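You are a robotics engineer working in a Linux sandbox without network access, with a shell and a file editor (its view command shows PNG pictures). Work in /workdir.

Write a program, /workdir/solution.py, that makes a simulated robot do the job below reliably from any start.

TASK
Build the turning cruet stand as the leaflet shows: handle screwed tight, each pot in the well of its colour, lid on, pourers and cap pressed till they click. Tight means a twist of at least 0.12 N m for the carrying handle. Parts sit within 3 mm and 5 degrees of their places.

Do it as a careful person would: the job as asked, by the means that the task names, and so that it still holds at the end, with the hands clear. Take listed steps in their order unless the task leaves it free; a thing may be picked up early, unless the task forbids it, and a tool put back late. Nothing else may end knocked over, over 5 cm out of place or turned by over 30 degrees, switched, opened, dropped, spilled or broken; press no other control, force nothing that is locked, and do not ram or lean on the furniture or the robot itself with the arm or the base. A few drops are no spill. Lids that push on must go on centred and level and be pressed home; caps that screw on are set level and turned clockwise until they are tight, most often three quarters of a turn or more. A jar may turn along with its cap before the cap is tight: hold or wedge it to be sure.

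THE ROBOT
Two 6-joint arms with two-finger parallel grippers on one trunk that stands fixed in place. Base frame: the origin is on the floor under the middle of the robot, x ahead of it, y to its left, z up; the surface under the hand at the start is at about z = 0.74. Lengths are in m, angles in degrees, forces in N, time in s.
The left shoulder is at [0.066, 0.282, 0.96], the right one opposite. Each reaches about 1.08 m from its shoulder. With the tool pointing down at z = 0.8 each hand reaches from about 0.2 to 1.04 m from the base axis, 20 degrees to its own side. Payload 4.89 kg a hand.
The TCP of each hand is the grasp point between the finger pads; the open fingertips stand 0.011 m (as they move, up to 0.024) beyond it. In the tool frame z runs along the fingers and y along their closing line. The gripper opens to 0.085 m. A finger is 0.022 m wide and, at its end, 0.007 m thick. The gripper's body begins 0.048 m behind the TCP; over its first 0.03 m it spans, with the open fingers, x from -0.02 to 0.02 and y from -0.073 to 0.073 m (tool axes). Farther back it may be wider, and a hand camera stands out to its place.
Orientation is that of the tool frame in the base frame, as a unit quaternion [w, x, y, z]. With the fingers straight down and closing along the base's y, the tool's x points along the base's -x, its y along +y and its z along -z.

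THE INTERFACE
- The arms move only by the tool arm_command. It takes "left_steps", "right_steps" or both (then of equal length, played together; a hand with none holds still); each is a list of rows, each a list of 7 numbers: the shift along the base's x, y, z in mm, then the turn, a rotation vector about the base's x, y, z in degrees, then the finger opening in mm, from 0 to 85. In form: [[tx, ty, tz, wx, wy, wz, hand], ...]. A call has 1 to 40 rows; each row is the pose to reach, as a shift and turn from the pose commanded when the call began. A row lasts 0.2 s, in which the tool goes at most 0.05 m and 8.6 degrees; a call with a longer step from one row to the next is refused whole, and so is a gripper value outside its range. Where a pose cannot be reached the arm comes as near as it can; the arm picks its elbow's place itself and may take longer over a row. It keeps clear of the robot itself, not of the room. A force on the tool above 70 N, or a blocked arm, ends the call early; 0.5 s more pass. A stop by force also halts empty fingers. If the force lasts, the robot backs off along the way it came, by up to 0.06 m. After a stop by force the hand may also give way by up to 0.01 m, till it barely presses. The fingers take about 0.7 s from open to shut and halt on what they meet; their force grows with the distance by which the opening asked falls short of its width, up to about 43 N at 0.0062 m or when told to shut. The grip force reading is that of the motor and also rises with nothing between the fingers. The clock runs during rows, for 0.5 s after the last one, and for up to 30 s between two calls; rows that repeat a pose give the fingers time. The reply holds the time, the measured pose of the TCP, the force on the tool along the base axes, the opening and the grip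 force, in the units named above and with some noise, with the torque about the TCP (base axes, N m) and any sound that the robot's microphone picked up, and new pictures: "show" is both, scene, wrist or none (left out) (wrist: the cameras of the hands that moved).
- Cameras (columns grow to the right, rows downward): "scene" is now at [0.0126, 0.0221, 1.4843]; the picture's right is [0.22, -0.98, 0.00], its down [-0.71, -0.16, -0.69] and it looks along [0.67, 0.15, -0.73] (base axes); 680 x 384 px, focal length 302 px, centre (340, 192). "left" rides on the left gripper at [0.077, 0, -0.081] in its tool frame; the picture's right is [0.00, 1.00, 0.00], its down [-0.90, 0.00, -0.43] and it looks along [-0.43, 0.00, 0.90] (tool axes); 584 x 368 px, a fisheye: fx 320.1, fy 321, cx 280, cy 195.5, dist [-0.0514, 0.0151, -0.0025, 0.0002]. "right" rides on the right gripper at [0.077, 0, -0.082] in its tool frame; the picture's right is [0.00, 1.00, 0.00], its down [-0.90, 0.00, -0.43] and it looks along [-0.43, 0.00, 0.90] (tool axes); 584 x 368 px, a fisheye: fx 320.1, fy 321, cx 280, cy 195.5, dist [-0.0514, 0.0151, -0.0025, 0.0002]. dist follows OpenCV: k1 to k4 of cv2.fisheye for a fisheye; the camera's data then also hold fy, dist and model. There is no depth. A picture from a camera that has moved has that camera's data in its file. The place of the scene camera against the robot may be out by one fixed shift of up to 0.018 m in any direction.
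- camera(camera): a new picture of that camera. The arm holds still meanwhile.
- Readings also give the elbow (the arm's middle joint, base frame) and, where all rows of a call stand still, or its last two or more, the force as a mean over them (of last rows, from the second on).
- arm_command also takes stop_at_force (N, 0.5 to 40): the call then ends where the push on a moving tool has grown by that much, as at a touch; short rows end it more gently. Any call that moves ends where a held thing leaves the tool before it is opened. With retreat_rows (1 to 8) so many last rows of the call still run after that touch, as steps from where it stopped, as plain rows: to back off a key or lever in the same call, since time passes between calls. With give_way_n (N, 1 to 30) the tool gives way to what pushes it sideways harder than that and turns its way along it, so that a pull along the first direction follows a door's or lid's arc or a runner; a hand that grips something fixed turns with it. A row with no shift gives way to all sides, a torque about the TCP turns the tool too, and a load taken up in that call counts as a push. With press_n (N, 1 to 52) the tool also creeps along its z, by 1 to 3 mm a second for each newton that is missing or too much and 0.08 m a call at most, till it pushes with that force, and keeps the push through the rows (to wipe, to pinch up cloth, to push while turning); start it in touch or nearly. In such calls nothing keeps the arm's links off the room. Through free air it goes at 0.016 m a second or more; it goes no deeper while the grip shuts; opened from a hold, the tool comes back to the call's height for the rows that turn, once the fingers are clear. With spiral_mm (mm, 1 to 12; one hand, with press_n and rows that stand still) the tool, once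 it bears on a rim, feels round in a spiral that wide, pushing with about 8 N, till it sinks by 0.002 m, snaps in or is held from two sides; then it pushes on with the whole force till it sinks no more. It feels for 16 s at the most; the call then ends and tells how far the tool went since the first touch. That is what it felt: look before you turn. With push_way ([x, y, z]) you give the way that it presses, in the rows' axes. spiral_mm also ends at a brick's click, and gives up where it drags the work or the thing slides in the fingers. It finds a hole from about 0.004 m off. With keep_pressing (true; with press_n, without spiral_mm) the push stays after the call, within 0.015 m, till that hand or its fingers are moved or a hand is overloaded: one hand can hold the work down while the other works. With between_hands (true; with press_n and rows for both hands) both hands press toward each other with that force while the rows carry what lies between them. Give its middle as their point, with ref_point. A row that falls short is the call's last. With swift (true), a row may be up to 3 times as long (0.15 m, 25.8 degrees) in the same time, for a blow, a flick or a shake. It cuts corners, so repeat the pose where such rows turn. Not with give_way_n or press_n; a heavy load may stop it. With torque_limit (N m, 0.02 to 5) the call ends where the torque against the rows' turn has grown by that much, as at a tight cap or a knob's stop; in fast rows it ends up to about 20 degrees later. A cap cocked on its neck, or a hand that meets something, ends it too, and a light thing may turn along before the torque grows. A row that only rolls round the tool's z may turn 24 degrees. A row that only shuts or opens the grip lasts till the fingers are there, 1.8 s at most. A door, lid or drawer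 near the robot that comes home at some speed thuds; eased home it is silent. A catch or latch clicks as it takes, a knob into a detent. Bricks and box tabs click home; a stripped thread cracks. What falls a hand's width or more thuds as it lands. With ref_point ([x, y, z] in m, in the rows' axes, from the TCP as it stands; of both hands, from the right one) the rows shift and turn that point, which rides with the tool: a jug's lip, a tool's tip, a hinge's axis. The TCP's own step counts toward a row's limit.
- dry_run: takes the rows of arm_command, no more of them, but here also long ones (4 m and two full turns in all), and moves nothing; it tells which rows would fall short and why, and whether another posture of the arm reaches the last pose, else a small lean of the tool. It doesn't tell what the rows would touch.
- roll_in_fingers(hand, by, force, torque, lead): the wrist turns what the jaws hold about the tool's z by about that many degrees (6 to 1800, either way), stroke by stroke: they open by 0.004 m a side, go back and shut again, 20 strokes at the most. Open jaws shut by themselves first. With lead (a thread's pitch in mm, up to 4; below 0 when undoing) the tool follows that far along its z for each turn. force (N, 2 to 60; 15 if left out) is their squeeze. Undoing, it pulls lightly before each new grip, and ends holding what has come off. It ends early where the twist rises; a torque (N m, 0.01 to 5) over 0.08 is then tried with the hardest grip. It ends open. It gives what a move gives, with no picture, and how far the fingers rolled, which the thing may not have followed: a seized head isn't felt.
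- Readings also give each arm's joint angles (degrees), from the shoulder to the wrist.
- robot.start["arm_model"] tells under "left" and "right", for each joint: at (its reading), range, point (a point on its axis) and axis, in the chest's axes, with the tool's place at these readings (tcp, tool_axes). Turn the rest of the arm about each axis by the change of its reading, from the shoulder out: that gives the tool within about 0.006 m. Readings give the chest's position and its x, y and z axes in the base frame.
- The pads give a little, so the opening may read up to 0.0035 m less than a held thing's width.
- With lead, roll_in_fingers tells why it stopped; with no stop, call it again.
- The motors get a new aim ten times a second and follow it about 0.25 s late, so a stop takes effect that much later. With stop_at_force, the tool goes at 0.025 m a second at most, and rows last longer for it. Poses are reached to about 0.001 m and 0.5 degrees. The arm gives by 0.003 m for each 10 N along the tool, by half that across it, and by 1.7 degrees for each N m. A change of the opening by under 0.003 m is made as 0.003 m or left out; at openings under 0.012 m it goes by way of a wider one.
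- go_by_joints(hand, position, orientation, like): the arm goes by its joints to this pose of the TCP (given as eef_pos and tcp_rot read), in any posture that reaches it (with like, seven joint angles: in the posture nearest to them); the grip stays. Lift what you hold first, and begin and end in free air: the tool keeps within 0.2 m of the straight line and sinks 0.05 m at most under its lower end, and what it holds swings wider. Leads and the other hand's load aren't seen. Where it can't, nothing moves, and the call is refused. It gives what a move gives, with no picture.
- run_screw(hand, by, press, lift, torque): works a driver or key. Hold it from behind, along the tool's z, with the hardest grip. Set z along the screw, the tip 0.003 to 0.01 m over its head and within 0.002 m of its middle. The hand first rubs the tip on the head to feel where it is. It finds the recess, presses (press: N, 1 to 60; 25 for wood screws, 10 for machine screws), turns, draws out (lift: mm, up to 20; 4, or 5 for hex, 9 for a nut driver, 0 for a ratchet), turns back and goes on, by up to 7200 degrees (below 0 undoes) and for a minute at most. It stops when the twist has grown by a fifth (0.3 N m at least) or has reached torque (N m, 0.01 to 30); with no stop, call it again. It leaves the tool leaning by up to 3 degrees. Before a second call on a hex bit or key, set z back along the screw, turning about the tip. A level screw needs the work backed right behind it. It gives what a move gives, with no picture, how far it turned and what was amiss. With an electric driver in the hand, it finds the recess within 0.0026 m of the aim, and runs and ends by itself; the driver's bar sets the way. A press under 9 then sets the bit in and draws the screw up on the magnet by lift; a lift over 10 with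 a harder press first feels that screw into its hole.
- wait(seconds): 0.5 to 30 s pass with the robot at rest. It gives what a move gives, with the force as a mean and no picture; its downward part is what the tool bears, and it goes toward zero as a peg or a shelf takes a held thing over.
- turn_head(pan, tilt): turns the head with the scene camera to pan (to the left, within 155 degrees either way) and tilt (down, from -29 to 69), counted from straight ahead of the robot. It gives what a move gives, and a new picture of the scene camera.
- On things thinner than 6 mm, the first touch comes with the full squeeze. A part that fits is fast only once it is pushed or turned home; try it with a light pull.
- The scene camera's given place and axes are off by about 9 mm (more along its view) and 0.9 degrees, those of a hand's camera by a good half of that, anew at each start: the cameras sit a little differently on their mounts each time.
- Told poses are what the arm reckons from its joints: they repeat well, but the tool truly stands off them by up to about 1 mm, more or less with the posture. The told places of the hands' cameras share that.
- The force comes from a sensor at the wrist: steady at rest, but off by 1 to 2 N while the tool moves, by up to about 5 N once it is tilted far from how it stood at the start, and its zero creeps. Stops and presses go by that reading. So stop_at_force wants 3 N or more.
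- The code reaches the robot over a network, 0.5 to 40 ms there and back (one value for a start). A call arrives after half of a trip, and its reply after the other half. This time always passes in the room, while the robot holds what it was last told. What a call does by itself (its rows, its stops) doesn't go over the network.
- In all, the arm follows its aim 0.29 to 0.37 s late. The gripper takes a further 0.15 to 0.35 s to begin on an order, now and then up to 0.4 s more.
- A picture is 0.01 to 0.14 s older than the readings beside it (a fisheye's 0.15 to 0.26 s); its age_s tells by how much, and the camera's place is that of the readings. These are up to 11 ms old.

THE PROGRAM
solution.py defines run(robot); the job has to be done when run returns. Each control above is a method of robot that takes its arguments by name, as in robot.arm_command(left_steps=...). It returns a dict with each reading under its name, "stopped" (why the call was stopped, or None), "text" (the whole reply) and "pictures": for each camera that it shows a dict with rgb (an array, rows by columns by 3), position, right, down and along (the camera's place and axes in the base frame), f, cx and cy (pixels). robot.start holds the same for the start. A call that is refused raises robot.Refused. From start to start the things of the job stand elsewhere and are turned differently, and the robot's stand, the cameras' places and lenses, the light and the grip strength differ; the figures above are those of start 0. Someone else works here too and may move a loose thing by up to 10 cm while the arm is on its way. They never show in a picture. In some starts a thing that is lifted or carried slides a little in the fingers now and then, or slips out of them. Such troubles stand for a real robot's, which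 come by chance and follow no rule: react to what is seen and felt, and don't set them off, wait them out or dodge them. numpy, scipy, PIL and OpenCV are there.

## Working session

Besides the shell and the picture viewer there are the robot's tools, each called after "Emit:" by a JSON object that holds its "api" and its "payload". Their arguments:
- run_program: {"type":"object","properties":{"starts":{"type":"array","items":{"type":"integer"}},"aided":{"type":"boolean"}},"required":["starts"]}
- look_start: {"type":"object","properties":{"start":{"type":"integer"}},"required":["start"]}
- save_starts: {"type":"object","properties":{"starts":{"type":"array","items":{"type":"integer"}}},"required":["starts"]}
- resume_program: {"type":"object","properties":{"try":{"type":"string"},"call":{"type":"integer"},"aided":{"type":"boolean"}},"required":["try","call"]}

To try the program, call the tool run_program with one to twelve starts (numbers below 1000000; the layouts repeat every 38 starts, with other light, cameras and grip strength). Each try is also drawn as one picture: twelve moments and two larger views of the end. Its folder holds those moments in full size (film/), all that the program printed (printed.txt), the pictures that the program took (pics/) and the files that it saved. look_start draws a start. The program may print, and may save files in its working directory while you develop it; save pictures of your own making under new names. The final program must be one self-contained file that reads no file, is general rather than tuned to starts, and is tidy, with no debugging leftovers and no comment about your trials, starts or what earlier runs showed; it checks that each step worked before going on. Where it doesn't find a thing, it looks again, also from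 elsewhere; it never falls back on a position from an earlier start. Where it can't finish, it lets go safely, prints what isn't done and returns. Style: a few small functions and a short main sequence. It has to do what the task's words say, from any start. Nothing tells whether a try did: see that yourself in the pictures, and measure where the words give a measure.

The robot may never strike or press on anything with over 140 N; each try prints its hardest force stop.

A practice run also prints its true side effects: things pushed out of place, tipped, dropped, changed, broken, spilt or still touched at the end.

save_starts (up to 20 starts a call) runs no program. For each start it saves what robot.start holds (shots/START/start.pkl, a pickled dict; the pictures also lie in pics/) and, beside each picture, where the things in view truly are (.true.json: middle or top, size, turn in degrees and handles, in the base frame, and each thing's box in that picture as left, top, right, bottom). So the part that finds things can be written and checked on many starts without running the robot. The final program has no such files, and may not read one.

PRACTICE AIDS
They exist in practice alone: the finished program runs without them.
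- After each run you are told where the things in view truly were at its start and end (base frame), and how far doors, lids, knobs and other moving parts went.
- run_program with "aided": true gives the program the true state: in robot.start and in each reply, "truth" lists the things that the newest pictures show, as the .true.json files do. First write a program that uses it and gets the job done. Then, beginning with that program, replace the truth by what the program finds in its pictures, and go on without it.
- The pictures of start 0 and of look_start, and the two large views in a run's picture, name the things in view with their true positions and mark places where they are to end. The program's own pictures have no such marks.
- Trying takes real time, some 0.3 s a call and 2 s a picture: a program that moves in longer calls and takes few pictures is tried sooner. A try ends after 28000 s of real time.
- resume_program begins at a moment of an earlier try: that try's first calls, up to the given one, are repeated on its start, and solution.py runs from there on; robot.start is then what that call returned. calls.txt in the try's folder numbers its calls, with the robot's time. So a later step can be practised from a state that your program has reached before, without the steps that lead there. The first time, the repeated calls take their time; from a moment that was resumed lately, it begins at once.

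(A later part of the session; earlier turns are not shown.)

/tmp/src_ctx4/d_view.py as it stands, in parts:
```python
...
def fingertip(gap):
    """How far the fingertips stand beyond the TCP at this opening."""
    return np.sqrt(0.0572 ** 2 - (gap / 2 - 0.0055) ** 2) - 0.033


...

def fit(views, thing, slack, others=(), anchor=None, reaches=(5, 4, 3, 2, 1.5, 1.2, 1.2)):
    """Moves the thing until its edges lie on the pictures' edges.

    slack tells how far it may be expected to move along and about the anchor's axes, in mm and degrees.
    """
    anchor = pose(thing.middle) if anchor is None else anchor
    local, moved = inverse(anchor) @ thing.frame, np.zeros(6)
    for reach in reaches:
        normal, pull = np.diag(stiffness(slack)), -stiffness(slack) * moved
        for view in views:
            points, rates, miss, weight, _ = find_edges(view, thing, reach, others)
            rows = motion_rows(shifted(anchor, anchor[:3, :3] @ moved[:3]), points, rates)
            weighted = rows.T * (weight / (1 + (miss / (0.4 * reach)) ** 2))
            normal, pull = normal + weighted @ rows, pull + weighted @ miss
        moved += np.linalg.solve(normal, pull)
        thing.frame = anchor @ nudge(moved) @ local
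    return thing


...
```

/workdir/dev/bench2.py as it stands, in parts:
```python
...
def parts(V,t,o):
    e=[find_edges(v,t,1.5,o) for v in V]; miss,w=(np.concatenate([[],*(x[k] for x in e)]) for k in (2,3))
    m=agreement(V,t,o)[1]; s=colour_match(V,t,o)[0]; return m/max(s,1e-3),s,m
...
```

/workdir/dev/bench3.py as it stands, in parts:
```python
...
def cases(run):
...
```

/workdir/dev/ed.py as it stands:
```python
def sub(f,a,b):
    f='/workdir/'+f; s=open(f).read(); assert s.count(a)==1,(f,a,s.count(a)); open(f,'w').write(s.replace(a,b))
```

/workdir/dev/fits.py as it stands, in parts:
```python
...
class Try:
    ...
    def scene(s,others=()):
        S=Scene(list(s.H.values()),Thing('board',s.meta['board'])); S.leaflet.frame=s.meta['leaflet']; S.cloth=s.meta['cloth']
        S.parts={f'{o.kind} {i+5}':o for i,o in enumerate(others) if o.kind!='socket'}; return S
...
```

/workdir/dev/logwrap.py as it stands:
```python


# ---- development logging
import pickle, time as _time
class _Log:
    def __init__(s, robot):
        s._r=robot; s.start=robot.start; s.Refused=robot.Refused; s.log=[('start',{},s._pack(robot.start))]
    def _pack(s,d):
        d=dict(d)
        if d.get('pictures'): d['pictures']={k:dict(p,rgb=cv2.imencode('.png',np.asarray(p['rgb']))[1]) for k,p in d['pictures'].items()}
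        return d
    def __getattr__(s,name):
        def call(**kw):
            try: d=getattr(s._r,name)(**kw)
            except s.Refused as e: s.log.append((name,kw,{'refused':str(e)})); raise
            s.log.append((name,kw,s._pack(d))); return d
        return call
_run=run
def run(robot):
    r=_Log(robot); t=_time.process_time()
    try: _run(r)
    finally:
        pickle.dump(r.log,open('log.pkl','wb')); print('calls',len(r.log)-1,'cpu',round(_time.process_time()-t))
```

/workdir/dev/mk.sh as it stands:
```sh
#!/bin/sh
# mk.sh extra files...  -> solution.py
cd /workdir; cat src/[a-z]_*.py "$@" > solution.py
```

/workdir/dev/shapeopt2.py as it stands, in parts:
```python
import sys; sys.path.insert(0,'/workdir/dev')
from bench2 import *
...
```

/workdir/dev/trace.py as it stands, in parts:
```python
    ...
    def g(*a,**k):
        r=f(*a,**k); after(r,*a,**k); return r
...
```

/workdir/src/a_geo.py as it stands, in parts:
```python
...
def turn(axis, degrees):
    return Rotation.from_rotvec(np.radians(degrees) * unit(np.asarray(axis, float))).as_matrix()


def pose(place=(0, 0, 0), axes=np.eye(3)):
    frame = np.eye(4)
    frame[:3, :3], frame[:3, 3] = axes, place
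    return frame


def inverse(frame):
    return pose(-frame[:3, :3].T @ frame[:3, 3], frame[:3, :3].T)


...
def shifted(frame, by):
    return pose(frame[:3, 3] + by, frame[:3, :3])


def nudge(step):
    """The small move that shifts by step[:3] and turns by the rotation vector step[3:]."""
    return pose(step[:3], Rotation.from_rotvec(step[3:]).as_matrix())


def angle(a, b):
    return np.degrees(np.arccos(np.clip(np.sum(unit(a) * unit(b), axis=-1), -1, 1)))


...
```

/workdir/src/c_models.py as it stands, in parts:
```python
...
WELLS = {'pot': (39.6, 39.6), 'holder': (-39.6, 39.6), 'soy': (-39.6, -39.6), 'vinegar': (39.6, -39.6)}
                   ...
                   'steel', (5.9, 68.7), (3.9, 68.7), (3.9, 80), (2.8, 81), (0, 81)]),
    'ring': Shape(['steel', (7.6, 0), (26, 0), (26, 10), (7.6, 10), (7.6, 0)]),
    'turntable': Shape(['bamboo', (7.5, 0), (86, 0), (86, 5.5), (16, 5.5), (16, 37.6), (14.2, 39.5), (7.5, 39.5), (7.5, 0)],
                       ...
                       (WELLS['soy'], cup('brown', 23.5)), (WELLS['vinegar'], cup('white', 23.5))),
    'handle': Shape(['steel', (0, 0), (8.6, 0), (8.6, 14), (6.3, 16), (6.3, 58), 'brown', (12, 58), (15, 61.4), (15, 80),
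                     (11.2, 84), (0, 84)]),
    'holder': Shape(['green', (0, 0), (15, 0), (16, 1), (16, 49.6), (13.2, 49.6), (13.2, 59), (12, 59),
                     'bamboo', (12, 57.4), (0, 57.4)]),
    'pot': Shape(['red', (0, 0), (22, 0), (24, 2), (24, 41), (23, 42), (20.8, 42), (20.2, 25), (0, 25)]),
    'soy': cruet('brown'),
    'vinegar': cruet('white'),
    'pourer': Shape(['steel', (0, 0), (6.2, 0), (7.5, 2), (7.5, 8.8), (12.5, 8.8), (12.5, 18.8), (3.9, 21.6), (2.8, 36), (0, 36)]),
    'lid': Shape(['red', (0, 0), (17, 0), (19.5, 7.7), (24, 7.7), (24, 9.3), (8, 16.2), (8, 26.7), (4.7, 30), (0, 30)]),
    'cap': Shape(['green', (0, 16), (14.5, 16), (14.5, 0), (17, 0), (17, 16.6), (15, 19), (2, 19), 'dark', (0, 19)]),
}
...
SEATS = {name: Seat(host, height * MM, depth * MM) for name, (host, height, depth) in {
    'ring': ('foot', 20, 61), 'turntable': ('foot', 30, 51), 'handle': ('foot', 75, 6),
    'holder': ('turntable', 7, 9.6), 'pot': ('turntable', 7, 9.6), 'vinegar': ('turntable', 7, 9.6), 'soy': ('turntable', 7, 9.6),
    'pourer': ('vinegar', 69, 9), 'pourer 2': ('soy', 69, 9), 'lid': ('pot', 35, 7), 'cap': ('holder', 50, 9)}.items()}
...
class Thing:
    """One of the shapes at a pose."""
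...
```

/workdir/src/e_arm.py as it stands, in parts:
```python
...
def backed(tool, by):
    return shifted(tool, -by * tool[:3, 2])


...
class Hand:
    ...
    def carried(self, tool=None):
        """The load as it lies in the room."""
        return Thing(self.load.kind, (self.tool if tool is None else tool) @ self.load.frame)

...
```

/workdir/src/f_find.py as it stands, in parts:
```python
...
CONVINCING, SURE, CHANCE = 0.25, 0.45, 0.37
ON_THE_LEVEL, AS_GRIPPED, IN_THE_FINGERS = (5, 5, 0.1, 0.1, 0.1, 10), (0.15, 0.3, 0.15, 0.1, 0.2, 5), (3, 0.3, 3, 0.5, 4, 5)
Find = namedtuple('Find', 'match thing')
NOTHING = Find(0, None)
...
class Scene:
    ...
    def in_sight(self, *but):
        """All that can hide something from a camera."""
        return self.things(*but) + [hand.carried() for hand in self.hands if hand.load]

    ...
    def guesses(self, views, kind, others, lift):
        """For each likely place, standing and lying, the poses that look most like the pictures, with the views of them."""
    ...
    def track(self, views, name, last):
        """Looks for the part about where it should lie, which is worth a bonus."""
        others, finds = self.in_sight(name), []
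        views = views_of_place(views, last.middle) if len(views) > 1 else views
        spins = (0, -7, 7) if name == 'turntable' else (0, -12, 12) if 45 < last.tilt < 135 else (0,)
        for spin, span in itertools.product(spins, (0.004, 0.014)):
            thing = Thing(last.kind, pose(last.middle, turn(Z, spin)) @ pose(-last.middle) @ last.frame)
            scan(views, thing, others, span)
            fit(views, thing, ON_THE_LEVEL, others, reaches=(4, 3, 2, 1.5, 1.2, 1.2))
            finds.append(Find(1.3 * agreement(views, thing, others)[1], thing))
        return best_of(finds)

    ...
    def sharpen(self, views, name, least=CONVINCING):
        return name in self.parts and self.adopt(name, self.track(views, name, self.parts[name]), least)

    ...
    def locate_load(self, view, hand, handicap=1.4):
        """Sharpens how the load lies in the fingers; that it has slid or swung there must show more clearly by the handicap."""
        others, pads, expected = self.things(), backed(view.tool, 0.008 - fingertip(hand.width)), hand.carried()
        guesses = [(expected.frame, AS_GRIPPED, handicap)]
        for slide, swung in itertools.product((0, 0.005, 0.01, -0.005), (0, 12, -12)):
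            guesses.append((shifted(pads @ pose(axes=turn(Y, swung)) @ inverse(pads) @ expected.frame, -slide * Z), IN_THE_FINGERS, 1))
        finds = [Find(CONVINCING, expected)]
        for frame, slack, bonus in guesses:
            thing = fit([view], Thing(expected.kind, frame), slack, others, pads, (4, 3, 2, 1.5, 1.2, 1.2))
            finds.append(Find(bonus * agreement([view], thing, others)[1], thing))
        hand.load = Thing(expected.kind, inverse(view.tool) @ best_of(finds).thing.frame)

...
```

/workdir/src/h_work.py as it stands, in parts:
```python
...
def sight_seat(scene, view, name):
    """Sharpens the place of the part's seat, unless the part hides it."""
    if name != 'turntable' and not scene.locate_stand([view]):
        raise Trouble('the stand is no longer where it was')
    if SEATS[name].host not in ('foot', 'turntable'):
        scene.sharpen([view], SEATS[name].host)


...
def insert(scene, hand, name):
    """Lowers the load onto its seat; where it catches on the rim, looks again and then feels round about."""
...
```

```bash
cd /workdir; python - <<'E'
import sys; sys.path.insert(0,'/workdir/dev')
from ed import sub
f='src/c_models.py'
sub(f,"""(6.3, 58), 'brown', (12, 58), (15, 61.4), (15, 80),
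                     (11.2, 84), (0, 84)]),""","""(6.3, 58.6), 'brown', (11.4, 58.6), (14.4, 61.4),
                     (14.4, 80), (10.6, 84), (0, 84)]),""")
sub(f,"""(13.2, 59), (12, 59),
                     'bamboo', (12, 57.4), (0, 57.4)]),""","""(13.2, 58), (11.4, 58),
                     'bamboo', (11.4, 58.8), (0, 58.8)]),""")
sub(f,"(0, 0), (22, 0), (24, 2), (24, 41), (23, 42), (20.8, 42), (20.2, 25), (0, 25)","(0, 0), (21.6, 0), (24, 2), (24, 40.7), (22.7, 42), (20.8, 42), (20.2, 26), (0, 26)")
sub(f,"(3.9, 21.6), (2.8, 36)","(4.5, 21), (2.8, 36)")
sub(f,"(19.5, 7.7), (24, 7.7), (24, 9.3), (8, 16.2), (8, 26.7), (4.7, 30)","(19.5, 8), (24, 8), (24, 9.3), (8, 17), (8, 26.7), (4.3, 30)")
sub(f,"(17, 0), (17, 16.6), (15, 19), (2, 19), 'dark', (0, 19)","(16.8, 0), (16.8, 16.6), (14.2, 18.8), (1.8, 18.8), 'dark', (0, 18.8)")
sub(f,"(7.6, 0), (26, 0), (26, 10), (7.6, 10), (7.6, 0)","(7.8, 0), (25, 0), (26, 1), (26, 8.8), (24.8, 10), (7.8, 10), (7.8, 0)")
f='src/d_view.py'
sub(f,"anchor=None, reaches=(5, 4, 3, 2, 1.5, 1.2, 1.2)):","anchor=None, reaches=(4, 3, 2, 1.5, 1.2, 1.2), start=(0, 0, 0, 0, 0, 0)):")
sub(f,'''    """Moves the thing until its edges lie on the pictures' edges.
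''','''    """Moves the thing, beginning with the step start, until its edges lie on the pictures' edges.
''')
sub(f,'''    local, moved = inverse(anchor) @ thing.frame, np.zeros(6)
''','''    local, moved = inverse(anchor) @ thing.frame, np.array(start, float)
    thing.frame = anchor @ nudge(moved) @ local
''')
f='src/f_find.py'
sub(f,'''        guesses = [(expected.frame, AS_GRIPPED, handicap)]
        for slide, swung in itertools.product((0, 0.005, 0.01, -0.005), (0, 12, -12)):
            guesses.append((shifted(pads @ pose(axes=turn(Y, swung)) @ inverse(pads) @ expected.frame, -slide * Z), IN_THE_FINGERS, 1))
        finds = [Find(CONVINCING, expected)]
        for frame, slack, bonus in guesses:
            thing = fit([view], Thing(expected.kind, frame), slack, others, pads, (4, 3, 2, 1.5, 1.2, 1.2))
''','''        slid = [(np.r_[-slide * pads[2, :3], 0, np.radians(swung), 0], IN_THE_FINGERS, 1)
                for slide in (0, 0.005, 0.01, -0.005) for swung in (0, 12, -12)]
        finds = [Find(CONVINCING, expected)]
        for start, slack, bonus in [(np.zeros(6), AS_GRIPPED, handicap), *slid]:
            thing = fit([view], hand.carried(), slack, others, pads, start=start)
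''')
sub(f,"fit(views, thing, ON_THE_LEVEL, others, reaches=(4, 3, 2, 1.5, 1.2, 1.2))","fit(views, thing, ON_THE_LEVEL, others)")
sub(f,"(3, 0.3, 3, 0.5, 4, 5)\n","(2, 0.3, 4, 0.5, 5, 5)\n")
sub('src/h_work.py','''    if SEATS[name].host not in ('foot', 'turntable'):
        scene.sharpen([view], SEATS[name].host)''','''    if (host := SEATS[name].host) in WELLS:
        fit([view], scene.parts[host], IN_THE_WELL, scene.in_sight(host), reaches=(3, 2, 1.5, 1.2, 1.2))''')
sub(f,"ON_THE_LEVEL, AS_GRIPPED, IN_THE_FINGERS = (5, 5, 0.1, 0.1, 0.1, 10), (0.15, 0.3, 0.15, 0.1, 0.2, 5), (2, 0.3, 4, 0.5, 5, 5)\n",
"ON_THE_LEVEL, IN_THE_WELL = (5, 5, 0.1, 0.1, 0.1, 10), (1, 1, 0.1, 0.1, 0.1, 5)\nAS_GRIPPED, IN_THE_FINGERS = (0.15, 0.3, 0.15, 0.1, 0.2, 5), (2, 0.3, 4, 0.5, 5, 5)\n")
E
grep -n "fit(" src/*.py | cut -c1-170
cat > dev/bench4.py <<'E'
"""locate_load on logged pictures, from the true prior and from priors that miss a slide"""
from bench3 import *
import types
E=defaultdict(list); rng=np.random.default_rng(1)
for run in sys.argv[1:]:
    C=None; C=cases(run)
    for T,f,prior,x in C:
        V,t,o=T.get(f); v=V[0]; R=v.tool[:3,:3]; h=v.hand; lean=angle(prior[:3,2],-Z); c=np.array(x['centre'])-[0,0,.0005*(t.kind=='foot')-.0005*(t.kind in('holder','cap'))]
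        if np.abs(Thing(t.kind,v.tool@prior).middle-c).max()>.0025 or abs(Thing(t.kind,v.tool@prior).tilt-x['tilt'])>4: continue
        S=T.scene(o); h.tool=v.tool; h.width=v.gap; pads=backed(v.tool,.008-fingertip(v.gap))
        for nm,d in (('none',[0]*6),('z3',[0,0,-.003,0,0,0]),('z7',[0,0,-.007,0,0,0]),('x3',[rng.choice([-.003,.003]),0,0,0,0,0]),('r8',[0,0,0,0,rng.choice([-.14,.14]),0])):
            h.load=Thing(t.kind,inverse(v.tool)@pads@nudge(np.array(d,float))@inverse(pads)@v.tool@prior); S.locate_load(v,h); g=h.carried()
            e=(g.middle-c)@R*1000; ref=Thing(t.kind,v.tool@prior); b=(g.frame-ref.frame)[:3,3]@R*1000; E[nm].append([*e,b[0],angle(g.axis,ref.axis)])
            if nm=='none' and (np.abs(e).max()>2 or E[nm][-1][-1]>3) or np.abs(e).max()>4: print(run[4:],v.k,t.kind,round(lean),nm,np.round(E[nm][-1],1))
    T=V=v=h=S=None
for k in E: a=np.array(E[k]); print(k,len(a),'rms',np.sqrt((a**2).mean(0)).round(2),'90%',np.percentile(np.abs(a),90,axis=0).round(1))
E
cd dev; export OMP_NUM_THREADS=1; time timeout 500 python bench4.py 016_start3 017_start{79,92,104,91}
```

```text
src/d_view.py:175:def fit(views, thing, slack, others=(), anchor=None, reaches=(4, 3, 2, 1.5, 1.2, 1.2), start=(0, 0, 0, 0, 0, 0)):
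src/f_find.py:207:        return fit(views, level, ON_THE_LEVEL, others, reaches=(2, 1.5, 1.2))
src/f_find.py:220:            thing = fit(near, Thing(guess.kind, guess.frame), (8, 8, 3, 10, 10, 15), others, reaches=(*first, 3, 3, 2, 1.5, 1.2))
src/f_find.py:234:            fit(views, thing, ON_THE_LEVEL, others)
src/f_find.py:272:            thing = fit([view], hand.carried(), slack, others, pads, start=start)
src/f_find.py:280:        fit(views, self.leaflet, (20, 20, 0.01, 0.01, 0.01, 0.5), reaches=(24, 18, 12, 9, 6, 5, 3, 2, 1.5))
src/f_find.py:288:                    self.parts[known] = self.settle(near, fit(near, part, (3, 3, 3, 5, 5, 5), others, reaches=(3, 2, 1.5, 1.2)), others)
src/h_work.py:155:        fit([view], scene.parts[host], IN_THE_WELL, scene.in_sight(host), reaches=(3, 2, 1.5, 1.2, 1.2))
start79 297 cap 130 x3 [-0.5  0.7  4.6 -2.1  0.4]
start104 61 handle 60 r8 [-2.8 -1.6  4.2 -6.   8. ]
none 98 rms [0.56 0.62 0.48 0.17 0.55] 90% [0.9 1.  0.7 0.1 0.8]
z3 98 rms [0.82 0.62 0.91 1.11 1.34] 90% [1.2 1.  1.6 0.9 2. ]
z7 98 rms [0.9  0.62 0.92 0.7  1.4 ] 90% [1.4 1.  1.4 1.1 1.6]
x3 98 rms [1.4  0.64 1.6  1.54 1.98] 90% [2.2 1.  2.4 2.4 2.9]
r8 98 rms [1.04 0.63 1.08 2.2  4.1 ] 90% [1.3 1.  2.  2.7 8. ]
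real	2m38.476s
user	2m37.640s
sys	0m0.712s
```

```bash
cd /workdir; sh dev/mk.sh dev/trace.py dev/logwrap.py; python -c "import solution"; du -sh runs; df -h /workdir | tail -1
```

```text
757M	runs
/dev/vda        252G  2.3G   79G   3% /
```

Emit:
{"api": "run_program", "payload": {"starts": [122,126,148,151,124,131,133,115], "aided": true}}

```text
start 122: the program ran to its end; ended at 118 s after 36 calls; force stops 0; side effects: none; picture: runs/018_start122/film.png
truly, at the start (base frame, m): iron foot middle [0.65, 0.089, 0.793], turned -89.0 degrees; bearing ring middle [0.53, 0.084, 0.757], turned 5.0 degrees; bamboo turntable middle [0.646, 0.399, 0.772], turned -166.0 degrees; soy sauce cruet middle [0.742, -0.273, 0.791], turned 92.0 degrees; vinegar cruet middle [0.778, 0.01, 0.791], turned 165.0 degrees; chilli pot middle [0.81, -0.14, 0.768], turned -15.0 degrees; chilli pot lid middle [0.718, -0.167, 0.767], turned 38.0 degrees; toothpick holder middle [0.842, 0.163, 0.756], turned 95.0 degrees; carrying handle middle [0.45, 0.254, 0.761], turned 177.0 degrees; steel pourer middle [0.496, -0.079, 0.764], turned 27.0 degrees; steel pourer middle [0.631, -0.162, 0.764], turned -44.0 degrees; toothpick cap middle [0.466, 0.185, 0.761], turned 34.0 degrees; blue board middle [0.62, 0.089, 0.753], turned -89.0 degrees; yellow t-shirt middle [0.616, -0.411, 0.752], its own corners (two of the hem, then the upper outer ends) [[0.491, -0.34, 0.742], [0.504, -0.337, 0.752], [0.592, -0.422, 0.756], [0.597, -0.438, 0.745]], the middle of its top edge [0.519, -0.483, 0.749], 25% lying open
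truly, at the end (base frame, m): iron foot middle [0.65, 0.089, 0.793], turned -89.0 degrees; bearing ring middle [0.531, 0.084, 0.757], turned 2.0 degrees; bamboo turntable middle [0.646, 0.399, 0.772], turned -166.0 degrees; soy sauce cruet middle [0.742, -0.273, 0.791], turned 92.0 degrees; vinegar cruet middle [0.778, 0.01, 0.791], turned 165.0 degrees; chilli pot middle [0.81, -0.14, 0.768], turned -15.0 degrees; chilli pot lid middle [0.718, -0.167, 0.767], turned 38.0 degrees; toothpick holder middle [0.842, 0.163, 0.756], turned 95.0 degrees; carrying handle middle [0.45, 0.258, 0.761], turned 126.0 degrees; steel pourer middle [0.498, -0.078, 0.764], turned 27.0 degrees; steel pourer middle [0.637, -0.168, 0.765], turned -44.0 degrees; toothpick cap middle [0.466, 0.185, 0.761], turned 34.0 degrees; yellow t-shirt middle [0.616, -0.411, 0.752], its own corners (two of the hem, then the upper outer ends) [[0.491, -0.34, 0.742], [0.504, -0.337, 0.752], [0.592, -0.422, 0.756], [0.597, -0.438, 0.745]], the middle of its top edge [0.519, -0.483, 0.749], 25% lying open
While at the ring: a part has slipped.
While at the ring: the left hand finds no place for its load.
While at the ring: the left hand finds no place for its load.
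While at the ring: the left hand finds no place for its load.
While at the ring: the left hand finds no place for its load.
While at the ring: the left hand finds no place for its load.
While at the ring: the left hand finds no place for its load.
While at the ring: the left hand finds no place for its load.
While at the ring: the left hand finds no place for its load.
While at the ring: the left hand finds no place for its load.
While at the ring: the left hand finds no place for its load.
While at the ring: the left hand finds no place for its load.
Not done: ring, turntable, handle, holder, pot, vinegar, soy, pourer, pourer 2, lid, cap
calls 36 cpu 46

start 126: the program ran to its end; ended at 1094 s after 462 calls; force stops 0; side effects: none; picture: runs/018_start126/film.png
truly, at the start (base frame, m): iron foot middle [0.746, 0.09, 0.793], turned -30.0 degrees; bearing ring middle [0.535, 0.184, 0.757], turned 72.0 degrees; bamboo turntable middle [0.712, 0.331, 0.772], turned -25.0 degrees; soy sauce cruet middle [0.934, -0.075, 0.762], turned -89.0 degrees; vinegar cruet middle [0.932, -0.153, 0.762], turned 90.0 degrees; chilli pot middle [0.846, -0.304, 0.767], turned 11.0 degrees; chilli pot lid middle [0.665, -0.261, 0.767], turned -166.0 degrees; toothpick holder middle [0.574, -0.016, 0.781], turned 121.0 degrees; carrying handle middle [0.547, 0.3, 0.765], turned 30.0 degrees; steel pourer middle [0.789, -0.132, 0.764], turned -65.0 degrees; steel pourer middle [0.642, -0.087, 0.764], turned 61.0 degrees; toothpick cap middle [0.593, 0.062, 0.761], turned -70.0 degrees; blue board middle [0.695, 0.088, 0.753], turned -90.0 degrees; yellow t-shirt middle [0.666, -0.412, 0.752], its own corners (two of the hem, then the upper outer ends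) [[0.541, -0.341, 0.742], [0.554, -0.338, 0.752], [0.642, -0.422, 0.756], [0.647, -0.438, 0.745]], the middle of its top edge [0.568, -0.483, 0.749], 25% lying open
truly, at the end (base frame, m): iron foot middle [0.746, 0.09, 0.793], turned -30.0 degrees; bamboo turntable middle [0.746, 0.091, 0.802], turned -39.0 degrees; soy sauce cruet middle [0.69, 0.085, 0.828], turned -128.0 degrees; vinegar cruet middle [0.752, 0.035, 0.828], turned 106.0 degrees; chilli pot middle [0.801, 0.096, 0.81], turned 163.0 degrees; chilli pot lid middle [0.665, -0.261, 0.767], turned -166.0 degrees; toothpick holder middle [0.739, 0.146, 0.819], turned 57.0 degrees; carrying handle middle [0.746, 0.09, 0.864], turned -137.0 degrees; steel pourer middle [0.752, 0.035, 0.876], turned -36.0 degrees; steel pourer middle [0.624, 0.323, 0.767], turned 52.0 degrees; toothpick cap middle [0.575, 0.049, 0.761], turned -75.0 degrees; yellow t-shirt middle [0.666, -0.412, 0.752], its own corners (two of the hem, then the upper outer ends) [[0.541, -0.341, 0.742], [0.554, -0.338, 0.752], [0.642, -0.422, 0.756], [0.647, -0.438, 0.745]], the middle of its top edge [0.568, -0.483, 0.749], 25% lying open
While at the handle: a part has slipped.
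Not done: pourer 2, lid, cap
calls 462 cpu 171

start 148: the program ran to its end; ended at 719 s after 277 calls; force stops 0; side effects: none; picture: runs/018_start148/film.png
truly, at the start (base frame, m): iron foot middle [0.675, 0.088, 0.793], turned -90.0 degrees; bearing ring middle [0.54, 0.148, 0.757], turned -90.0 degrees; bamboo turntable middle [0.608, 0.391, 0.772], turned 112.0 degrees; soy sauce cruet middle [0.635, -0.073, 0.791], turned -27.0 degrees; vinegar cruet middle [0.791, -0.184, 0.791], turned 17.0 degrees; chilli pot middle [0.585, -0.179, 0.773], turned 85.0 degrees; chilli pot lid middle [0.499, -0.094, 0.767], turned -63.0 degrees; toothpick holder middle [0.808, 0.125, 0.781], turned -30.0 degrees; carrying handle middle [0.555, 0.228, 0.794], turned -90.0 degrees; steel pourer middle [0.552, 0.083, 0.764], turned -21.0 degrees; steel pourer middle [0.683, -0.17, 0.764], turned 19.0 degrees; toothpick cap middle [0.858, -0.011, 0.749], turned 83.0 degrees; blue board middle [0.645, 0.088, 0.753], turned -90.0 degrees; yellow t-shirt middle [0.616, -0.412, 0.752], its own corners (two of the hem, then the upper outer ends) [[0.491, -0.341, 0.742], [0.504, -0.338, 0.752], [0.592, -0.422, 0.756], [0.597, -0.438, 0.745]], the middle of its top edge [0.518, -0.483, 0.749], 25% lying open; cruet stand leaflet middle [0.919, 0.388, 0.873], turned -90.0 degrees
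truly, at the end (base frame, m): iron foot middle [0.675, 0.088, 0.793], turned -90.0 degrees; bamboo turntable middle [0.674, 0.088, 0.802], turned 89.0 degrees; soy sauce cruet middle [0.714, 0.047, 0.828], turned 86.0 degrees; vinegar cruet middle [0.715, 0.127, 0.828], turned -115.0 degrees; chilli pot middle [0.636, 0.127, 0.81], turned 78.0 degrees; chilli pot lid middle [0.636, 0.128, 0.839], turned -136.0 degrees; toothpick holder middle [0.633, 0.049, 0.818], turned 21.0 degrees; carrying handle middle [0.675, 0.088, 0.864], turned -92.0 degrees; steel pourer middle [0.714, 0.047, 0.876], turned -61.0 degrees; steel pourer middle [0.715, 0.127, 0.876], turned 46.0 degrees; toothpick cap middle [0.633, 0.049, 0.849], turned 46.0 degrees; yellow t-shirt middle [0.616, -0.412, 0.752], its own corners (two of the hem, then the upper outer ends) [[0.491, -0.341, 0.742], [0.504, -0.338, 0.752], [0.592, -0.422, 0.756], [0.597, -0.438, 0.745]], the middle of its top edge [0.518, -0.483, 0.749], 25% lying open
The cruet stand is built.
calls 277 cpu 99

start 151: the program ran to its end; ended at 753 s after 299 calls; force stops 0; side effects: none; picture: runs/018_start151/film.png
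truly, at the start (base frame, m): iron foot middle [0.828, 0.024, 0.793], turned -83.0 degrees; bearing ring middle [0.633, 0.066, 0.757], turned -109.0 degrees; bamboo turntable middle [0.65, 0.332, 0.772], turned 48.0 degrees; soy sauce cruet middle [0.752, -0.155, 0.791], turned -123.0 degrees; vinegar cruet middle [0.677, -0.054, 0.791], turned -106.0 degrees; chilli pot middle [0.877, -0.118, 0.769], turned 95.0 degrees; chilli pot lid middle [0.88, -0.284, 0.761], turned -169.0 degrees; toothpick holder middle [0.837, -0.349, 0.769], turned -72.0 degrees; carrying handle middle [0.624, 0.168, 0.765], turned 140.0 degrees; steel pourer middle [0.652, -0.258, 0.764], turned 30.0 degrees; steel pourer middle [0.717, -0.33, 0.765], turned -55.0 degrees; toothpick cap middle [0.818, -0.203, 0.761], turned -59.0 degrees; yellow t-shirt middle [0.666, -0.461, 0.752], its own corners (two of the hem, then the upper outer ends) [[0.541, -0.39, 0.742], [0.554, -0.387, 0.752], [0.642, -0.472, 0.756], [0.647, -0.488, 0.745]], the middle of its top edge [0.569, -0.533, 0.749], 25% lying open; blue board middle [0.695, 0.038, 0.753], turned -90.0 degrees
truly, at the end (base frame, m): iron foot middle [0.434, 0.017, 0.781], turned -102.0 degrees; bamboo turntable middle [0.435, 0.017, 0.79], turned 13.0 degrees; soy sauce cruet middle [0.405, -0.03, 0.816], turned -75.0 degrees; vinegar cruet middle [0.482, -0.013, 0.816], turned 87.0 degrees; chilli pot middle [0.464, 0.064, 0.798], turned -39.0 degrees; chilli pot lid middle [0.465, 0.064, 0.827], turned 74.0 degrees; toothpick holder middle [0.387, 0.047, 0.807], turned -92.0 degrees; carrying handle middle [0.434, 0.017, 0.853], turned 124.0 degrees; steel pourer middle [0.482, -0.013, 0.864], turned -21.0 degrees; steel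 pourer middle [0.405, -0.03, 0.864], turned 156.0 degrees; toothpick cap middle [0.387, 0.047, 0.837], turned -90.0 degrees; yellow t-shirt middle [0.666, -0.461, 0.752], its own corners (two of the hem, then the upper outer ends) [[0.541, -0.39, 0.742], [0.554, -0.387, 0.752], [0.642, -0.472, 0.756], [0.647, -0.488, 0.745]], the middle of its top edge [0.569, -0.533, 0.749], 25% lying open
The cruet stand is built.
calls 299 cpu 106

start 124: the program ran to its end; ended at 958 s after 374 calls; force stops 0; side effects: none; picture: runs/018_start124/film.png
truly, at the start (base frame, m): iron foot middle [0.725, 0.088, 0.793], turned -90.0 degrees; bearing ring middle [0.518, -0.091, 0.754], turned -130.0 degrees; bamboo turntable middle [0.758, 0.328, 0.772], turned 101.0 degrees; soy sauce cruet middle [0.945, -0.276, 0.762], turned 70.0 degrees; vinegar cruet middle [0.771, -0.115, 0.791], turned 2.0 degrees; chilli pot middle [0.687, -0.054, 0.773], turned 70.0 degrees; chilli pot lid middle [0.745, -0.27, 0.767], turned -74.0 degrees; toothpick holder middle [0.535, 0.194, 0.781], turned 92.0 degrees; carrying handle middle [0.601, 0.332, 0.765], turned -174.0 degrees; steel pourer middle [0.846, -0.164, 0.765], turned -178.0 degrees; steel pourer middle [0.749, -0.052, 0.765], turned 130.0 degrees; toothpick cap middle [0.915, -0.118, 0.749], turned -85.0 degrees; yellow t-shirt middle [0.666, -0.412, 0.752], its own corners (two of the hem, then the upper outer ends) [[0.541, -0.341, 0.742], [0.554, -0.338, 0.752], [0.642, -0.422, 0.756], [0.647, -0.438, 0.745]], the middle of its top edge [0.568, -0.483, 0.749], 25% lying open; blue board middle [0.695, 0.088, 0.753], turned -90.0 degrees
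truly, at the end (base frame, m): iron foot middle [0.725, 0.088, 0.793], turned -90.0 degrees; bamboo turntable middle [0.725, 0.088, 0.802], turned 77.0 degrees; soy sauce cruet middle [0.755, 0.04, 0.828], turned -94.0 degrees; vinegar cruet middle [0.773, 0.118, 0.828], turned -115.0 degrees; chilli pot middle [0.696, 0.136, 0.81], turned 75.0 degrees; chilli pot lid middle [0.696, 0.135, 0.839], turned -88.0 degrees; toothpick holder middle [0.678, 0.058, 0.818], turned 127.0 degrees; carrying handle middle [0.725, 0.088, 0.864], turned -171.0 degrees; steel pourer middle [0.755, 0.04, 0.876], turned 18.0 degrees; steel pourer middle [0.773, 0.118, 0.876], turned 76.0 degrees; toothpick cap middle [0.678, 0.058, 0.849], turned 76.0 degrees; yellow t-shirt middle [0.666, -0.412, 0.752], its own corners (two of the hem, then the upper outer ends) [[0.541, -0.341, 0.742], [0.554, -0.338, 0.752], [0.642, -0.422, 0.756], [0.647, -0.438, 0.745]], the middle of its top edge [0.568, -0.483, 0.749], 25% lying open
While at the cap: a part has slipped.
The cruet stand is built.
calls 374 cpu 136

start 131: the program ran to its end; ended at 780 s after 299 calls; force stops 0; side effects: none; picture: runs/018_start131/film.png
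truly, at the start (base frame, m): iron foot middle [0.655, 0.069, 0.793], turned 167.0 degrees; bearing ring middle [0.477, 0.195, 0.757], turned 82.0 degrees; bamboo turntable middle [0.679, 0.319, 0.772], turned -2.0 degrees; soy sauce cruet middle [0.797, 0.052, 0.791], turned 90.0 degrees; vinegar cruet middle [0.615, -0.148, 0.791], turned -35.0 degrees; chilli pot middle [0.762, -0.279, 0.773], turned 47.0 degrees; chilli pot lid middle [0.764, -0.203, 0.767], turned 6.0 degrees; toothpick holder middle [0.642, -0.219, 0.781], turned 158.0 degrees; carrying handle middle [0.539, 0.282, 0.765], turned -163.0 degrees; steel pourer middle [0.537, 0.203, 0.764], turned -27.0 degrees; steel pourer middle [0.531, -0.048, 0.764], turned -57.0 degrees; toothpick cap middle [0.429, -0.098, 0.749], turned -96.0 degrees; cruet stand leaflet middle [0.919, 0.388, 0.873], turned -90.0 degrees; blue board middle [0.645, 0.088, 0.753], turned -90.0 degrees; yellow t-shirt middle [0.616, -0.412, 0.752], its own corners (two of the hem, then the upper outer ends) [[0.491, -0.341, 0.742], [0.504, -0.338, 0.752], [0.592, -0.422, 0.756], [0.597, -0.438, 0.745]], the middle of its top edge [0.518, -0.483, 0.749], 25% lying open
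truly, at the end (base frame, m): iron foot middle [0.655, 0.069, 0.793], turned 167.0 degrees; bamboo turntable middle [0.655, 0.069, 0.802], turned -15.0 degrees; soy sauce cruet middle [0.608, 0.042, 0.828], turned 93.0 degrees; vinegar cruet middle [0.682, 0.021, 0.828], turned 123.0 degrees; chilli pot middle [0.703, 0.096, 0.81], turned -83.0 degrees; chilli pot lid middle [0.704, 0.097, 0.839], turned -131.0 degrees; toothpick holder middle [0.628, 0.118, 0.818], turned 137.0 degrees; carrying handle middle [0.655, 0.069, 0.864], turned 141.0 degrees; steel pourer middle [0.682, 0.021, 0.876], turned -49.0 degrees; steel pourer middle [0.608, 0.042, 0.876], turned -114.0 degrees; toothpick cap middle [0.628, 0.118, 0.849], turned -137.0 degrees; yellow t-shirt middle [0.616, -0.412, 0.752], its own corners (two of the hem, then the upper outer ends) [[0.491, -0.341, 0.742], [0.504, -0.338, 0.752], [0.592, -0.422, 0.756], [0.597, -0.438, 0.745]], the middle of its top edge [0.518, -0.483, 0.749], 25% lying open
The cruet stand is built.
calls 299 cpu 136

start 133: the program ran to its end; ended at 917 s after 350 calls; force stops 0; side effects: none; picture: runs/018_start133/film.png
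truly, at the start (base frame, m): iron foot middle [0.667, 0.152, 0.793], turned 93.0 degrees; bearing ring middle [0.53, 0.222, 0.757], turned 94.0 degrees; bamboo turntable middle [0.609, 0.48, 0.772], turned -10.0 degrees; soy sauce cruet middle [0.726, 0.027, 0.791], turned 154.0 degrees; vinegar cruet middle [0.874, 0.033, 0.762], turned 85.0 degrees; chilli pot middle [0.462, 0.003, 0.769], turned -127.0 degrees; chilli pot lid middle [0.645, 0.021, 0.767], turned -71.0 degrees; toothpick holder middle [0.601, -0.162, 0.781], turned 77.0 degrees; carrying handle middle [0.555, 0.328, 0.794], turned -90.0 degrees; steel pourer middle [0.697, -0.16, 0.764], turned 2.0 degrees; steel pourer middle [0.792, 0.14, 0.764], turned 37.0 degrees; toothpick cap middle [0.6, -0.063, 0.761], turned -18.0 degrees; blue board middle [0.645, 0.188, 0.753], turned -90.0 degrees; cruet stand leaflet middle [0.919, 0.488, 0.873], turned -90.0 degrees; yellow t-shirt middle [0.616, -0.312, 0.752], its own corners (two of the hem, then the upper outer ends) [[0.491, -0.241, 0.742], [0.504, -0.238, 0.752], [0.592, -0.322, 0.756], [0.597, -0.338, 0.745]], the middle of its top edge [0.518, -0.383, 0.749], 25% lying open
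truly, at the end (base frame, m): iron foot middle [0.667, 0.152, 0.793], turned 93.0 degrees; bamboo turntable middle [0.667, 0.152, 0.802], turned -49.0 degrees; soy sauce cruet middle [0.612, 0.156, 0.828], turned 169.0 degrees; vinegar cruet middle [0.664, 0.097, 0.828], turned 84.0 degrees; chilli pot middle [0.722, 0.148, 0.81], turned -119.0 degrees; chilli pot lid middle [0.722, 0.148, 0.839], turned 90.0 degrees; toothpick holder middle [0.671, 0.208, 0.818], turned 28.0 degrees; carrying handle middle [0.667, 0.152, 0.864], turned -110.0 degrees; steel pourer middle [0.664, 0.097, 0.876], turned 169.0 degrees; steel pourer middle [0.612, 0.156, 0.876], turned -143.0 degrees; toothpick cap middle [0.671, 0.208, 0.849], turned -61.0 degrees; yellow t-shirt middle [0.616, -0.312, 0.752], its own corners (two of the hem, then the upper outer ends) [[0.492, -0.24, 0.742], [0.505, -0.237, 0.752], [0.592, -0.322, 0.756], [0.597, -0.338, 0.745]], the middle of its top edge [0.518, -0.383, 0.749], 25% lying open
While at the turntable: a part has slipped.
The cruet stand is built.
calls 350 cpu 130

start 115: the program ran to its end; ended at 784 s after 315 calls; force stops 0; side effects: none; picture: runs/018_start115/film.png
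truly, at the start (base frame, m): iron foot middle [0.621, 0.235, 0.793], turned -61.0 degrees; bearing ring middle [0.565, 0.051, 0.757], turned 66.0 degrees; bamboo turntable middle [0.727, 0.569, 0.772], turned -94.0 degrees; soy sauce cruet middle [0.773, 0.07, 0.791], turned 175.0 degrees; vinegar cruet middle [0.925, -0.03, 0.762], turned -86.0 degrees; chilli pot middle [0.606, -0.089, 0.773], turned -131.0 degrees; chilli pot lid middle [0.728, 0.001, 0.767], turned -180.0 degrees; toothpick holder middle [0.903, 0.073, 0.756], turned -91.0 degrees; carrying handle middle [0.594, 0.486, 0.765], turned -69.0 degrees; steel pourer middle [0.731, -0.064, 0.764], turned -148.0 degrees; steel pourer middle [0.683, -0.104, 0.764], turned 13.0 degrees; toothpick cap middle [0.83, 0.167, 0.761], turned -81.0 degrees; blue board middle [0.685, 0.234, 0.753], turned -90.0 degrees; yellow t-shirt middle [0.666, -0.262, 0.752], its own corners (two of the hem, then the upper outer ends) [[0.541, -0.191, 0.742], [0.554, -0.188, 0.752], [0.642, -0.272, 0.756], [0.647, -0.288, 0.745]], the middle of its top edge [0.568, -0.333, 0.749], 25% lying open
truly, at the end (base frame, m): iron foot middle [0.621, 0.235, 0.793], turned -61.0 degrees; bamboo turntable middle [0.621, 0.235, 0.802], turned -127.0 degrees; soy sauce cruet middle [0.613, 0.29, 0.828], turned 120.0 degrees; vinegar cruet middle [0.566, 0.227, 0.828], turned -14.0 degrees; chilli pot middle [0.629, 0.18, 0.81], turned 1.0 degrees; chilli pot lid middle [0.629, 0.179, 0.839], turned -52.0 degrees; toothpick holder middle [0.677, 0.243, 0.818], turned 159.0 degrees; carrying handle middle [0.621, 0.235, 0.864], turned 168.0 degrees; steel pourer middle [0.566, 0.227, 0.876], turned 172.0 degrees; steel pourer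 middle [0.613, 0.29, 0.876], turned -167.0 degrees; toothpick cap middle [0.677, 0.243, 0.849], turned 128.0 degrees
The cruet stand is built.
calls 315 cpu 126
```

```bash
cd /workdir; tail -n +2 runs/018_start122/trace.txt | cut -c1-200 | head -12; python dev/digest.py 018_start{148,151,124,131,133,115} | cut -c1-170
```

```text
[22 t83] grasp ring left slant 0 lean 0 open 68.0 w 52.0 tilt None
  track ring 25 0.99 [530.9, 84.3, 757.0] d 0.7  err[0.9, 0.3, -0.0]/0
  feel 26 left 0 err [0.1, -0.2, 0.2] F [-0.1, 0.6, 0.5]
  shut gap 51.6 err [0.1, -0.3, 0.3] F [-0.1, 0.2, 0.5]
!! TROUBLE a part has slipped
!! TROUBLE the left hand finds no place for its load
!! TROUBLE the left hand finds no place for its load
!! TROUBLE the left hand finds no place for its load
!! TROUBLE the left hand finds no place for its load
!! TROUBLE the left hand finds no place for its load
!! TROUBLE the left hand finds no place for its load
!! TROUBLE the left hand finds no place for its load
== 018_start148
  [229 t606] grasp cap right slant 40 lean 140 open 50.0 w 34.0 tilt 90
    load 238 6 0.19 moved [-0.0, -0.1, -0.0] 1.0  err[-0.4, 0.3, -0.8]/-0
    search cap 242 0.25 ([830.6, -218.7, 747.8], 171, ' err[245.6, 14.3, -21.2]/81')
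== 018_start151
  [117 t390] grasp pot right slant 2 lean 30 open 64.0 w 48.0 tilt 0
    track pot 120 0.01 [883.2, -117.2, 767.5] d 4.8  err[-42.8, -33.2, 6.5]/32
  [251 t662] grasp lid right slant 5 lean 20 open 32.0 w 16.0 tilt 0
    load 260 10 0.32 moved [-0.0, -0.2, -0.0] 0.7  err[0.4, -0.2, -0.7]/-4
== 018_start124
  [177 t519] grasp pourer right slant 0 lean 90 open 41.0 w 25.0 tilt 90
    track pourer 190 0.74 [634.0, -237.6, 764.5] d 6.3  err[-0.0, 0.4, -0.5]/-0
  [296 t766] grasp cap right slant 40 lean 140 open 50.0 w 34.0 tilt 90
  !! TROUBLE a part has slipped
  [326 t844] grasp cap right slant 40 lean 140 open 50.0 w 34.0 tilt 90
    load 335 5 0.19 moved [-0.0, -0.1, -0.0] 0.5  err[-0.1, 0.4, -0.5]/0
    search cap 339 0.28 ([896.3, -249.3, 749.4], 180, ' err[261.3, -14.3, -19.6]/90')
== 018_start131
  [183 t536] grasp pourer 2 right slant 0 lean 90 open 41.0 w 25.0 tilt 90
    track pourer 2 186 0.76 [536.7, -55.3, 764.5] d 9.6  err[-0.3, -0.3, -0.5]/0
  [252 t682] grasp cap right slant 40 lean 140 open 50.0 w 34.0 tilt 90
    load 261 -1 0.13 moved [-0.0, 0.0, 0.0] 0.0  err[1.2, -0.0, 0.3]/-0
== 018_start133
  [37 t115] grasp soy left slant 0 lean 0 open 60.0 w 44.0 tilt 0
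    load 46 27 0.43 moved [0.4, 0.1, 2.6] 0.2  err[-0.1, -0.3, -0.5]/0
  [52 t139] grasp lid left slant 0 lean 0 open 32.0 w 16.0 tilt 0
  !! TROUBLE a part has slipped
  [235 t662] grasp pourer left slant 0 lean 0 open 41.0 w 25.0 tilt None
    track pourer 238 0.00 [767.8, -96.4, 770.0] d 5.7  err[94.8, -59.4, 2.0]/-53
    search pourer 238 0.39 ([713.4, -62.9, 763.2], 108, ' err[40.4, -25.9, -4.8]/55')
  [241 t686] grasp pourer right slant 48 lean 60 open 41.0 w 25.0 tilt 0
    track pourer 245 0.11 [698.6, -50.7, 763.2] d 19.2  err[32.6, -18.7, -1.8]/18
== 018_start115
  [218 t590] grasp pourer left slant 0 lean 0 open 41.0 w 25.0 tilt None
    track pourer 221 0.00 [585.9, -65.1, 770.0] d 2.1  err[-57.1, 36.9, -0.0]/0
  [243 t636] grasp pourer 2 right slant 40 lean 50 open 41.0 w 25.0 tilt 0
    track pourer 2 246 0.52 [690.3, -101.2, 764.5] d 8.1  err[-0.7, -1.2, -0.5]/0
```

```bash
cd /workdir; python dev/digest.py 018_start126 | cut -c1-170; tail -32 runs/018_start126/trace.txt | cut -c1-150
```

```text
== 018_start126
   stock [('ring', '9', '-1.1, 0.1, 0.3', '9')] missing []
  [22 t83] grasp ring left slant 9 lean 0 open 68.0 w 52.0 tilt None
    track ring 25 0.69 [536.3, 184.0, 757.3] d 2.4  err[1.3, 0.0, 0.3]/9
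    load 31 33 0.67 moved [0.8, 0.1, 0.4] 5.8  err[0.2, -0.1, -0.7]/-3
  [53 t148] grasp handle left slant 44 lean 40 open 46.0 w 30.0 tilt 0
    track handle 57 0.81 [550.8, 296.3, 762.6] d 6.2  err[0.8, 0.3, -2.4]/-0
  !! TROUBLE a part has slipped
  [117 t420] grasp holder left slant 0 lean 0 open 48.0 w 32.0 tilt None
    load 126 32 0.44 moved [-0.1, 0.2, 4.4] 0.2  err[0.1, -0.6, -0.6]/0
  [165 t528] grasp vinegar right slant 20 lean 110 open 60.0 w 44.0 tilt 90
    load 174 45 0.66 moved [-0.1, 0.2, 2.5] 3.2  err[0.4, -0.8, -1.7]/-0
  [212 t632] grasp soy right slant 20 lean 110 open 60.0 w 44.0 tilt 90
    load 222 24 0.38 moved [-0.3, 0.2, 2.1] 0.5  err[0.4, 0.1, -1.8]/-0
    search soy 226 0.43 ([697.0, 328.1, 769.8], 88, ' err[1.0, 0.1, -4.2]/-2')
  [229 t672] grasp soy left slant 38 lean 50 open 60.0 w 44.0 tilt 0
    track soy 232 0.66 [694.1, 327.3, 769.8] d 3.1  err[-1.9, -0.7, -4.2]/-2
    load 238 22 0.46 moved [-0.4, 0.2, -1.7] 2.2  err[2.6, 0.2, -0.2]/1
  [326 t862] grasp pourer 2 left slant 0 lean 0 open 41.0 w 25.0 tilt None
    track pourer 2 329 0.00 [551.1, 310.0, 770.0] d 4.6  err[-72.9, -13.0, 3.0]/-54
    search pourer 2 329 0.31 ([630.4, 326.2, 761.2], 120, ' err[6.4, 3.2, -5.8]/66')
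  [331 t872] grasp pourer 2 left slant 0 lean 120 open 41.0 w 25.0 tilt 90
    track pourer 2 334 0.38 [630.9, 326.5, 761.2] d 0.6  err[6.9, 3.5, -5.8]/66
    search pourer 2 334 0.25 ([630.0, 326.4, 762.7], 120, ' err[6.0, 3.4, -4.3]/66')
  [336 t883] grasp pourer 2 left slant 0 lean 120 open 41.0 w 25.0 tilt 90
    track pourer 2 339 0.33 [631.7, 326.2, 761.2] d 0.9  err[7.7, 3.2, -5.8]/66
    search pourer 2 339 0.40 ([943.4, 171.7, 752.5], 97, ' err[191.4, 136.7, -123.5]/97')
  [340 t893] grasp pourer 2 None
  [340 t893] grasp pourer 2 None
  [355 t918] grasp pourer 2 None
  [355 t918] grasp pourer 2 None
  [370 t941] grasp pourer 2 None
  [370 t941] grasp pourer 2 None
  [386 t973] grasp pourer 2 None
  [386 t973] grasp pourer 2 None
  [401 t996] grasp pourer 2 None
  [401 t996] grasp pourer 2 None
  [416 t1019] grasp pourer 2 None
  [416 t1019] grasp pourer 2 None
  [431 t1041] grasp pourer 2 None
  [431 t1041] grasp pourer 2 None
  [446 t1065] grasp pourer 2 None
  [446 t1065] grasp pourer 2 None
[401 t996] grasp pourer 2 None
[402 t996] grasp cap right slant 0 lean 0 open 50.0 w 34.0 tilt 0
  track cap 405 1.05 [574.0, 48.5, 761.4] d 0.2  err[-1.0, -0.5, 0.4]/0
  feel 406 left 0 err [0.1, 0.0, 0.5] F [-0.7, -0.1, 0.3]
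  shut gap 33.4 err [0.1, 0.1, 0.7] F [-1.0, 0.0, 0.6]
  load 411 14 0.59 moved [0.1, 0.1, 0.0] 0.0  err[-0.7, -0.1, -0.1]/0
  feel 412 left 10.5 err [0.5, 0.3, 0.0] F [-0.8, -0.2, 0.4]
  track cap 415 1.05 [574.7, 48.1, 761.4] d 0.0  err[-0.3, -0.9, 0.4]/0
[416 t1019] grasp pourer 2 None
[417 t1019] grasp cap right slant 0 lean 0 open 50.0 w 34.0 tilt 0
  track cap 420 1.04 [574.5, 48.4, 761.4] d 0.3  err[-0.5, -0.6, 0.4]/0
  feel 421 left 0 err [0.3, 0.7, -0.3] F [-0.6, 0.2, 0.2]
  shut gap 33.1 err [0.4, 0.7, -0.3] F [-0.5, 0.1, -0.1]
  load 426 21 0.72 moved [0.1, 0.1, 0.0] 0.0  err[0.5, 0.1, -1.0]/1
  feel 427 left 9.7 err [0.2, 0.4, 0.0] F [-0.7, -0.5, 0.3]
  track cap 430 1.05 [574.0, 48.4, 761.4] d 0.0  err[-1.0, -0.6, 0.4]/0
[431 t1041] grasp pourer 2 None
[432 t1041] grasp cap right slant 0 lean 0 open 50.0 w 34.0 tilt 0
  track cap 435 1.12 [574.2, 48.5, 761.4] d 0.2  err[-0.8, -0.5, 0.4]/0
  feel 436 left 0 err [0.0, 0.2, -0.3] F [-0.7, 0.2, 0.0]
  shut gap 33.1 err [0.0, 0.3, -0.2] F [-0.9, 0.3, 0.1]
  load 441 24 0.77 moved [0.0, 0.1, 0.0] 0.0  err[-0.2, -0.2, -0.2]/0
  feel 442 left 9.8 err [0.3, 0.5, 0.0] F [-0.9, 0.4, 0.3]
  track cap 445 1.03 [574.4, 48.0, 761.4] d 0.0  err[-0.6, -1.0, 0.4]/0
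[446 t1065] grasp pourer 2 None
[447 t1065] grasp cap right slant 0 lean 0 open 50.0 w 34.0 tilt 0
  track cap 450 1.08 [574.6, 48.1, 761.4] d 0.3  err[-0.4, -0.9, 0.4]/0
  feel 451 left 0 err [0.2, 0.5, 0.4] F [-0.7, 0.1, 0.1]
  shut gap 33.1 err [0.1, 0.5, -0.2] F [-0.3, 0.2, 0.4]
  load 456 24 0.76 moved [0.0, 0.1, 0.0] 0.0  err[0.1, 0.1, -1.0]/0
  feel 457 left 9.5 err [0.2, 0.3, 0.0] F [-0.5, -0.2, -0.2]
  track cap 460 1.05 [574.1, 48.2, 761.4] d 0.0  err[-0.9, -0.8, 0.4]/0
```

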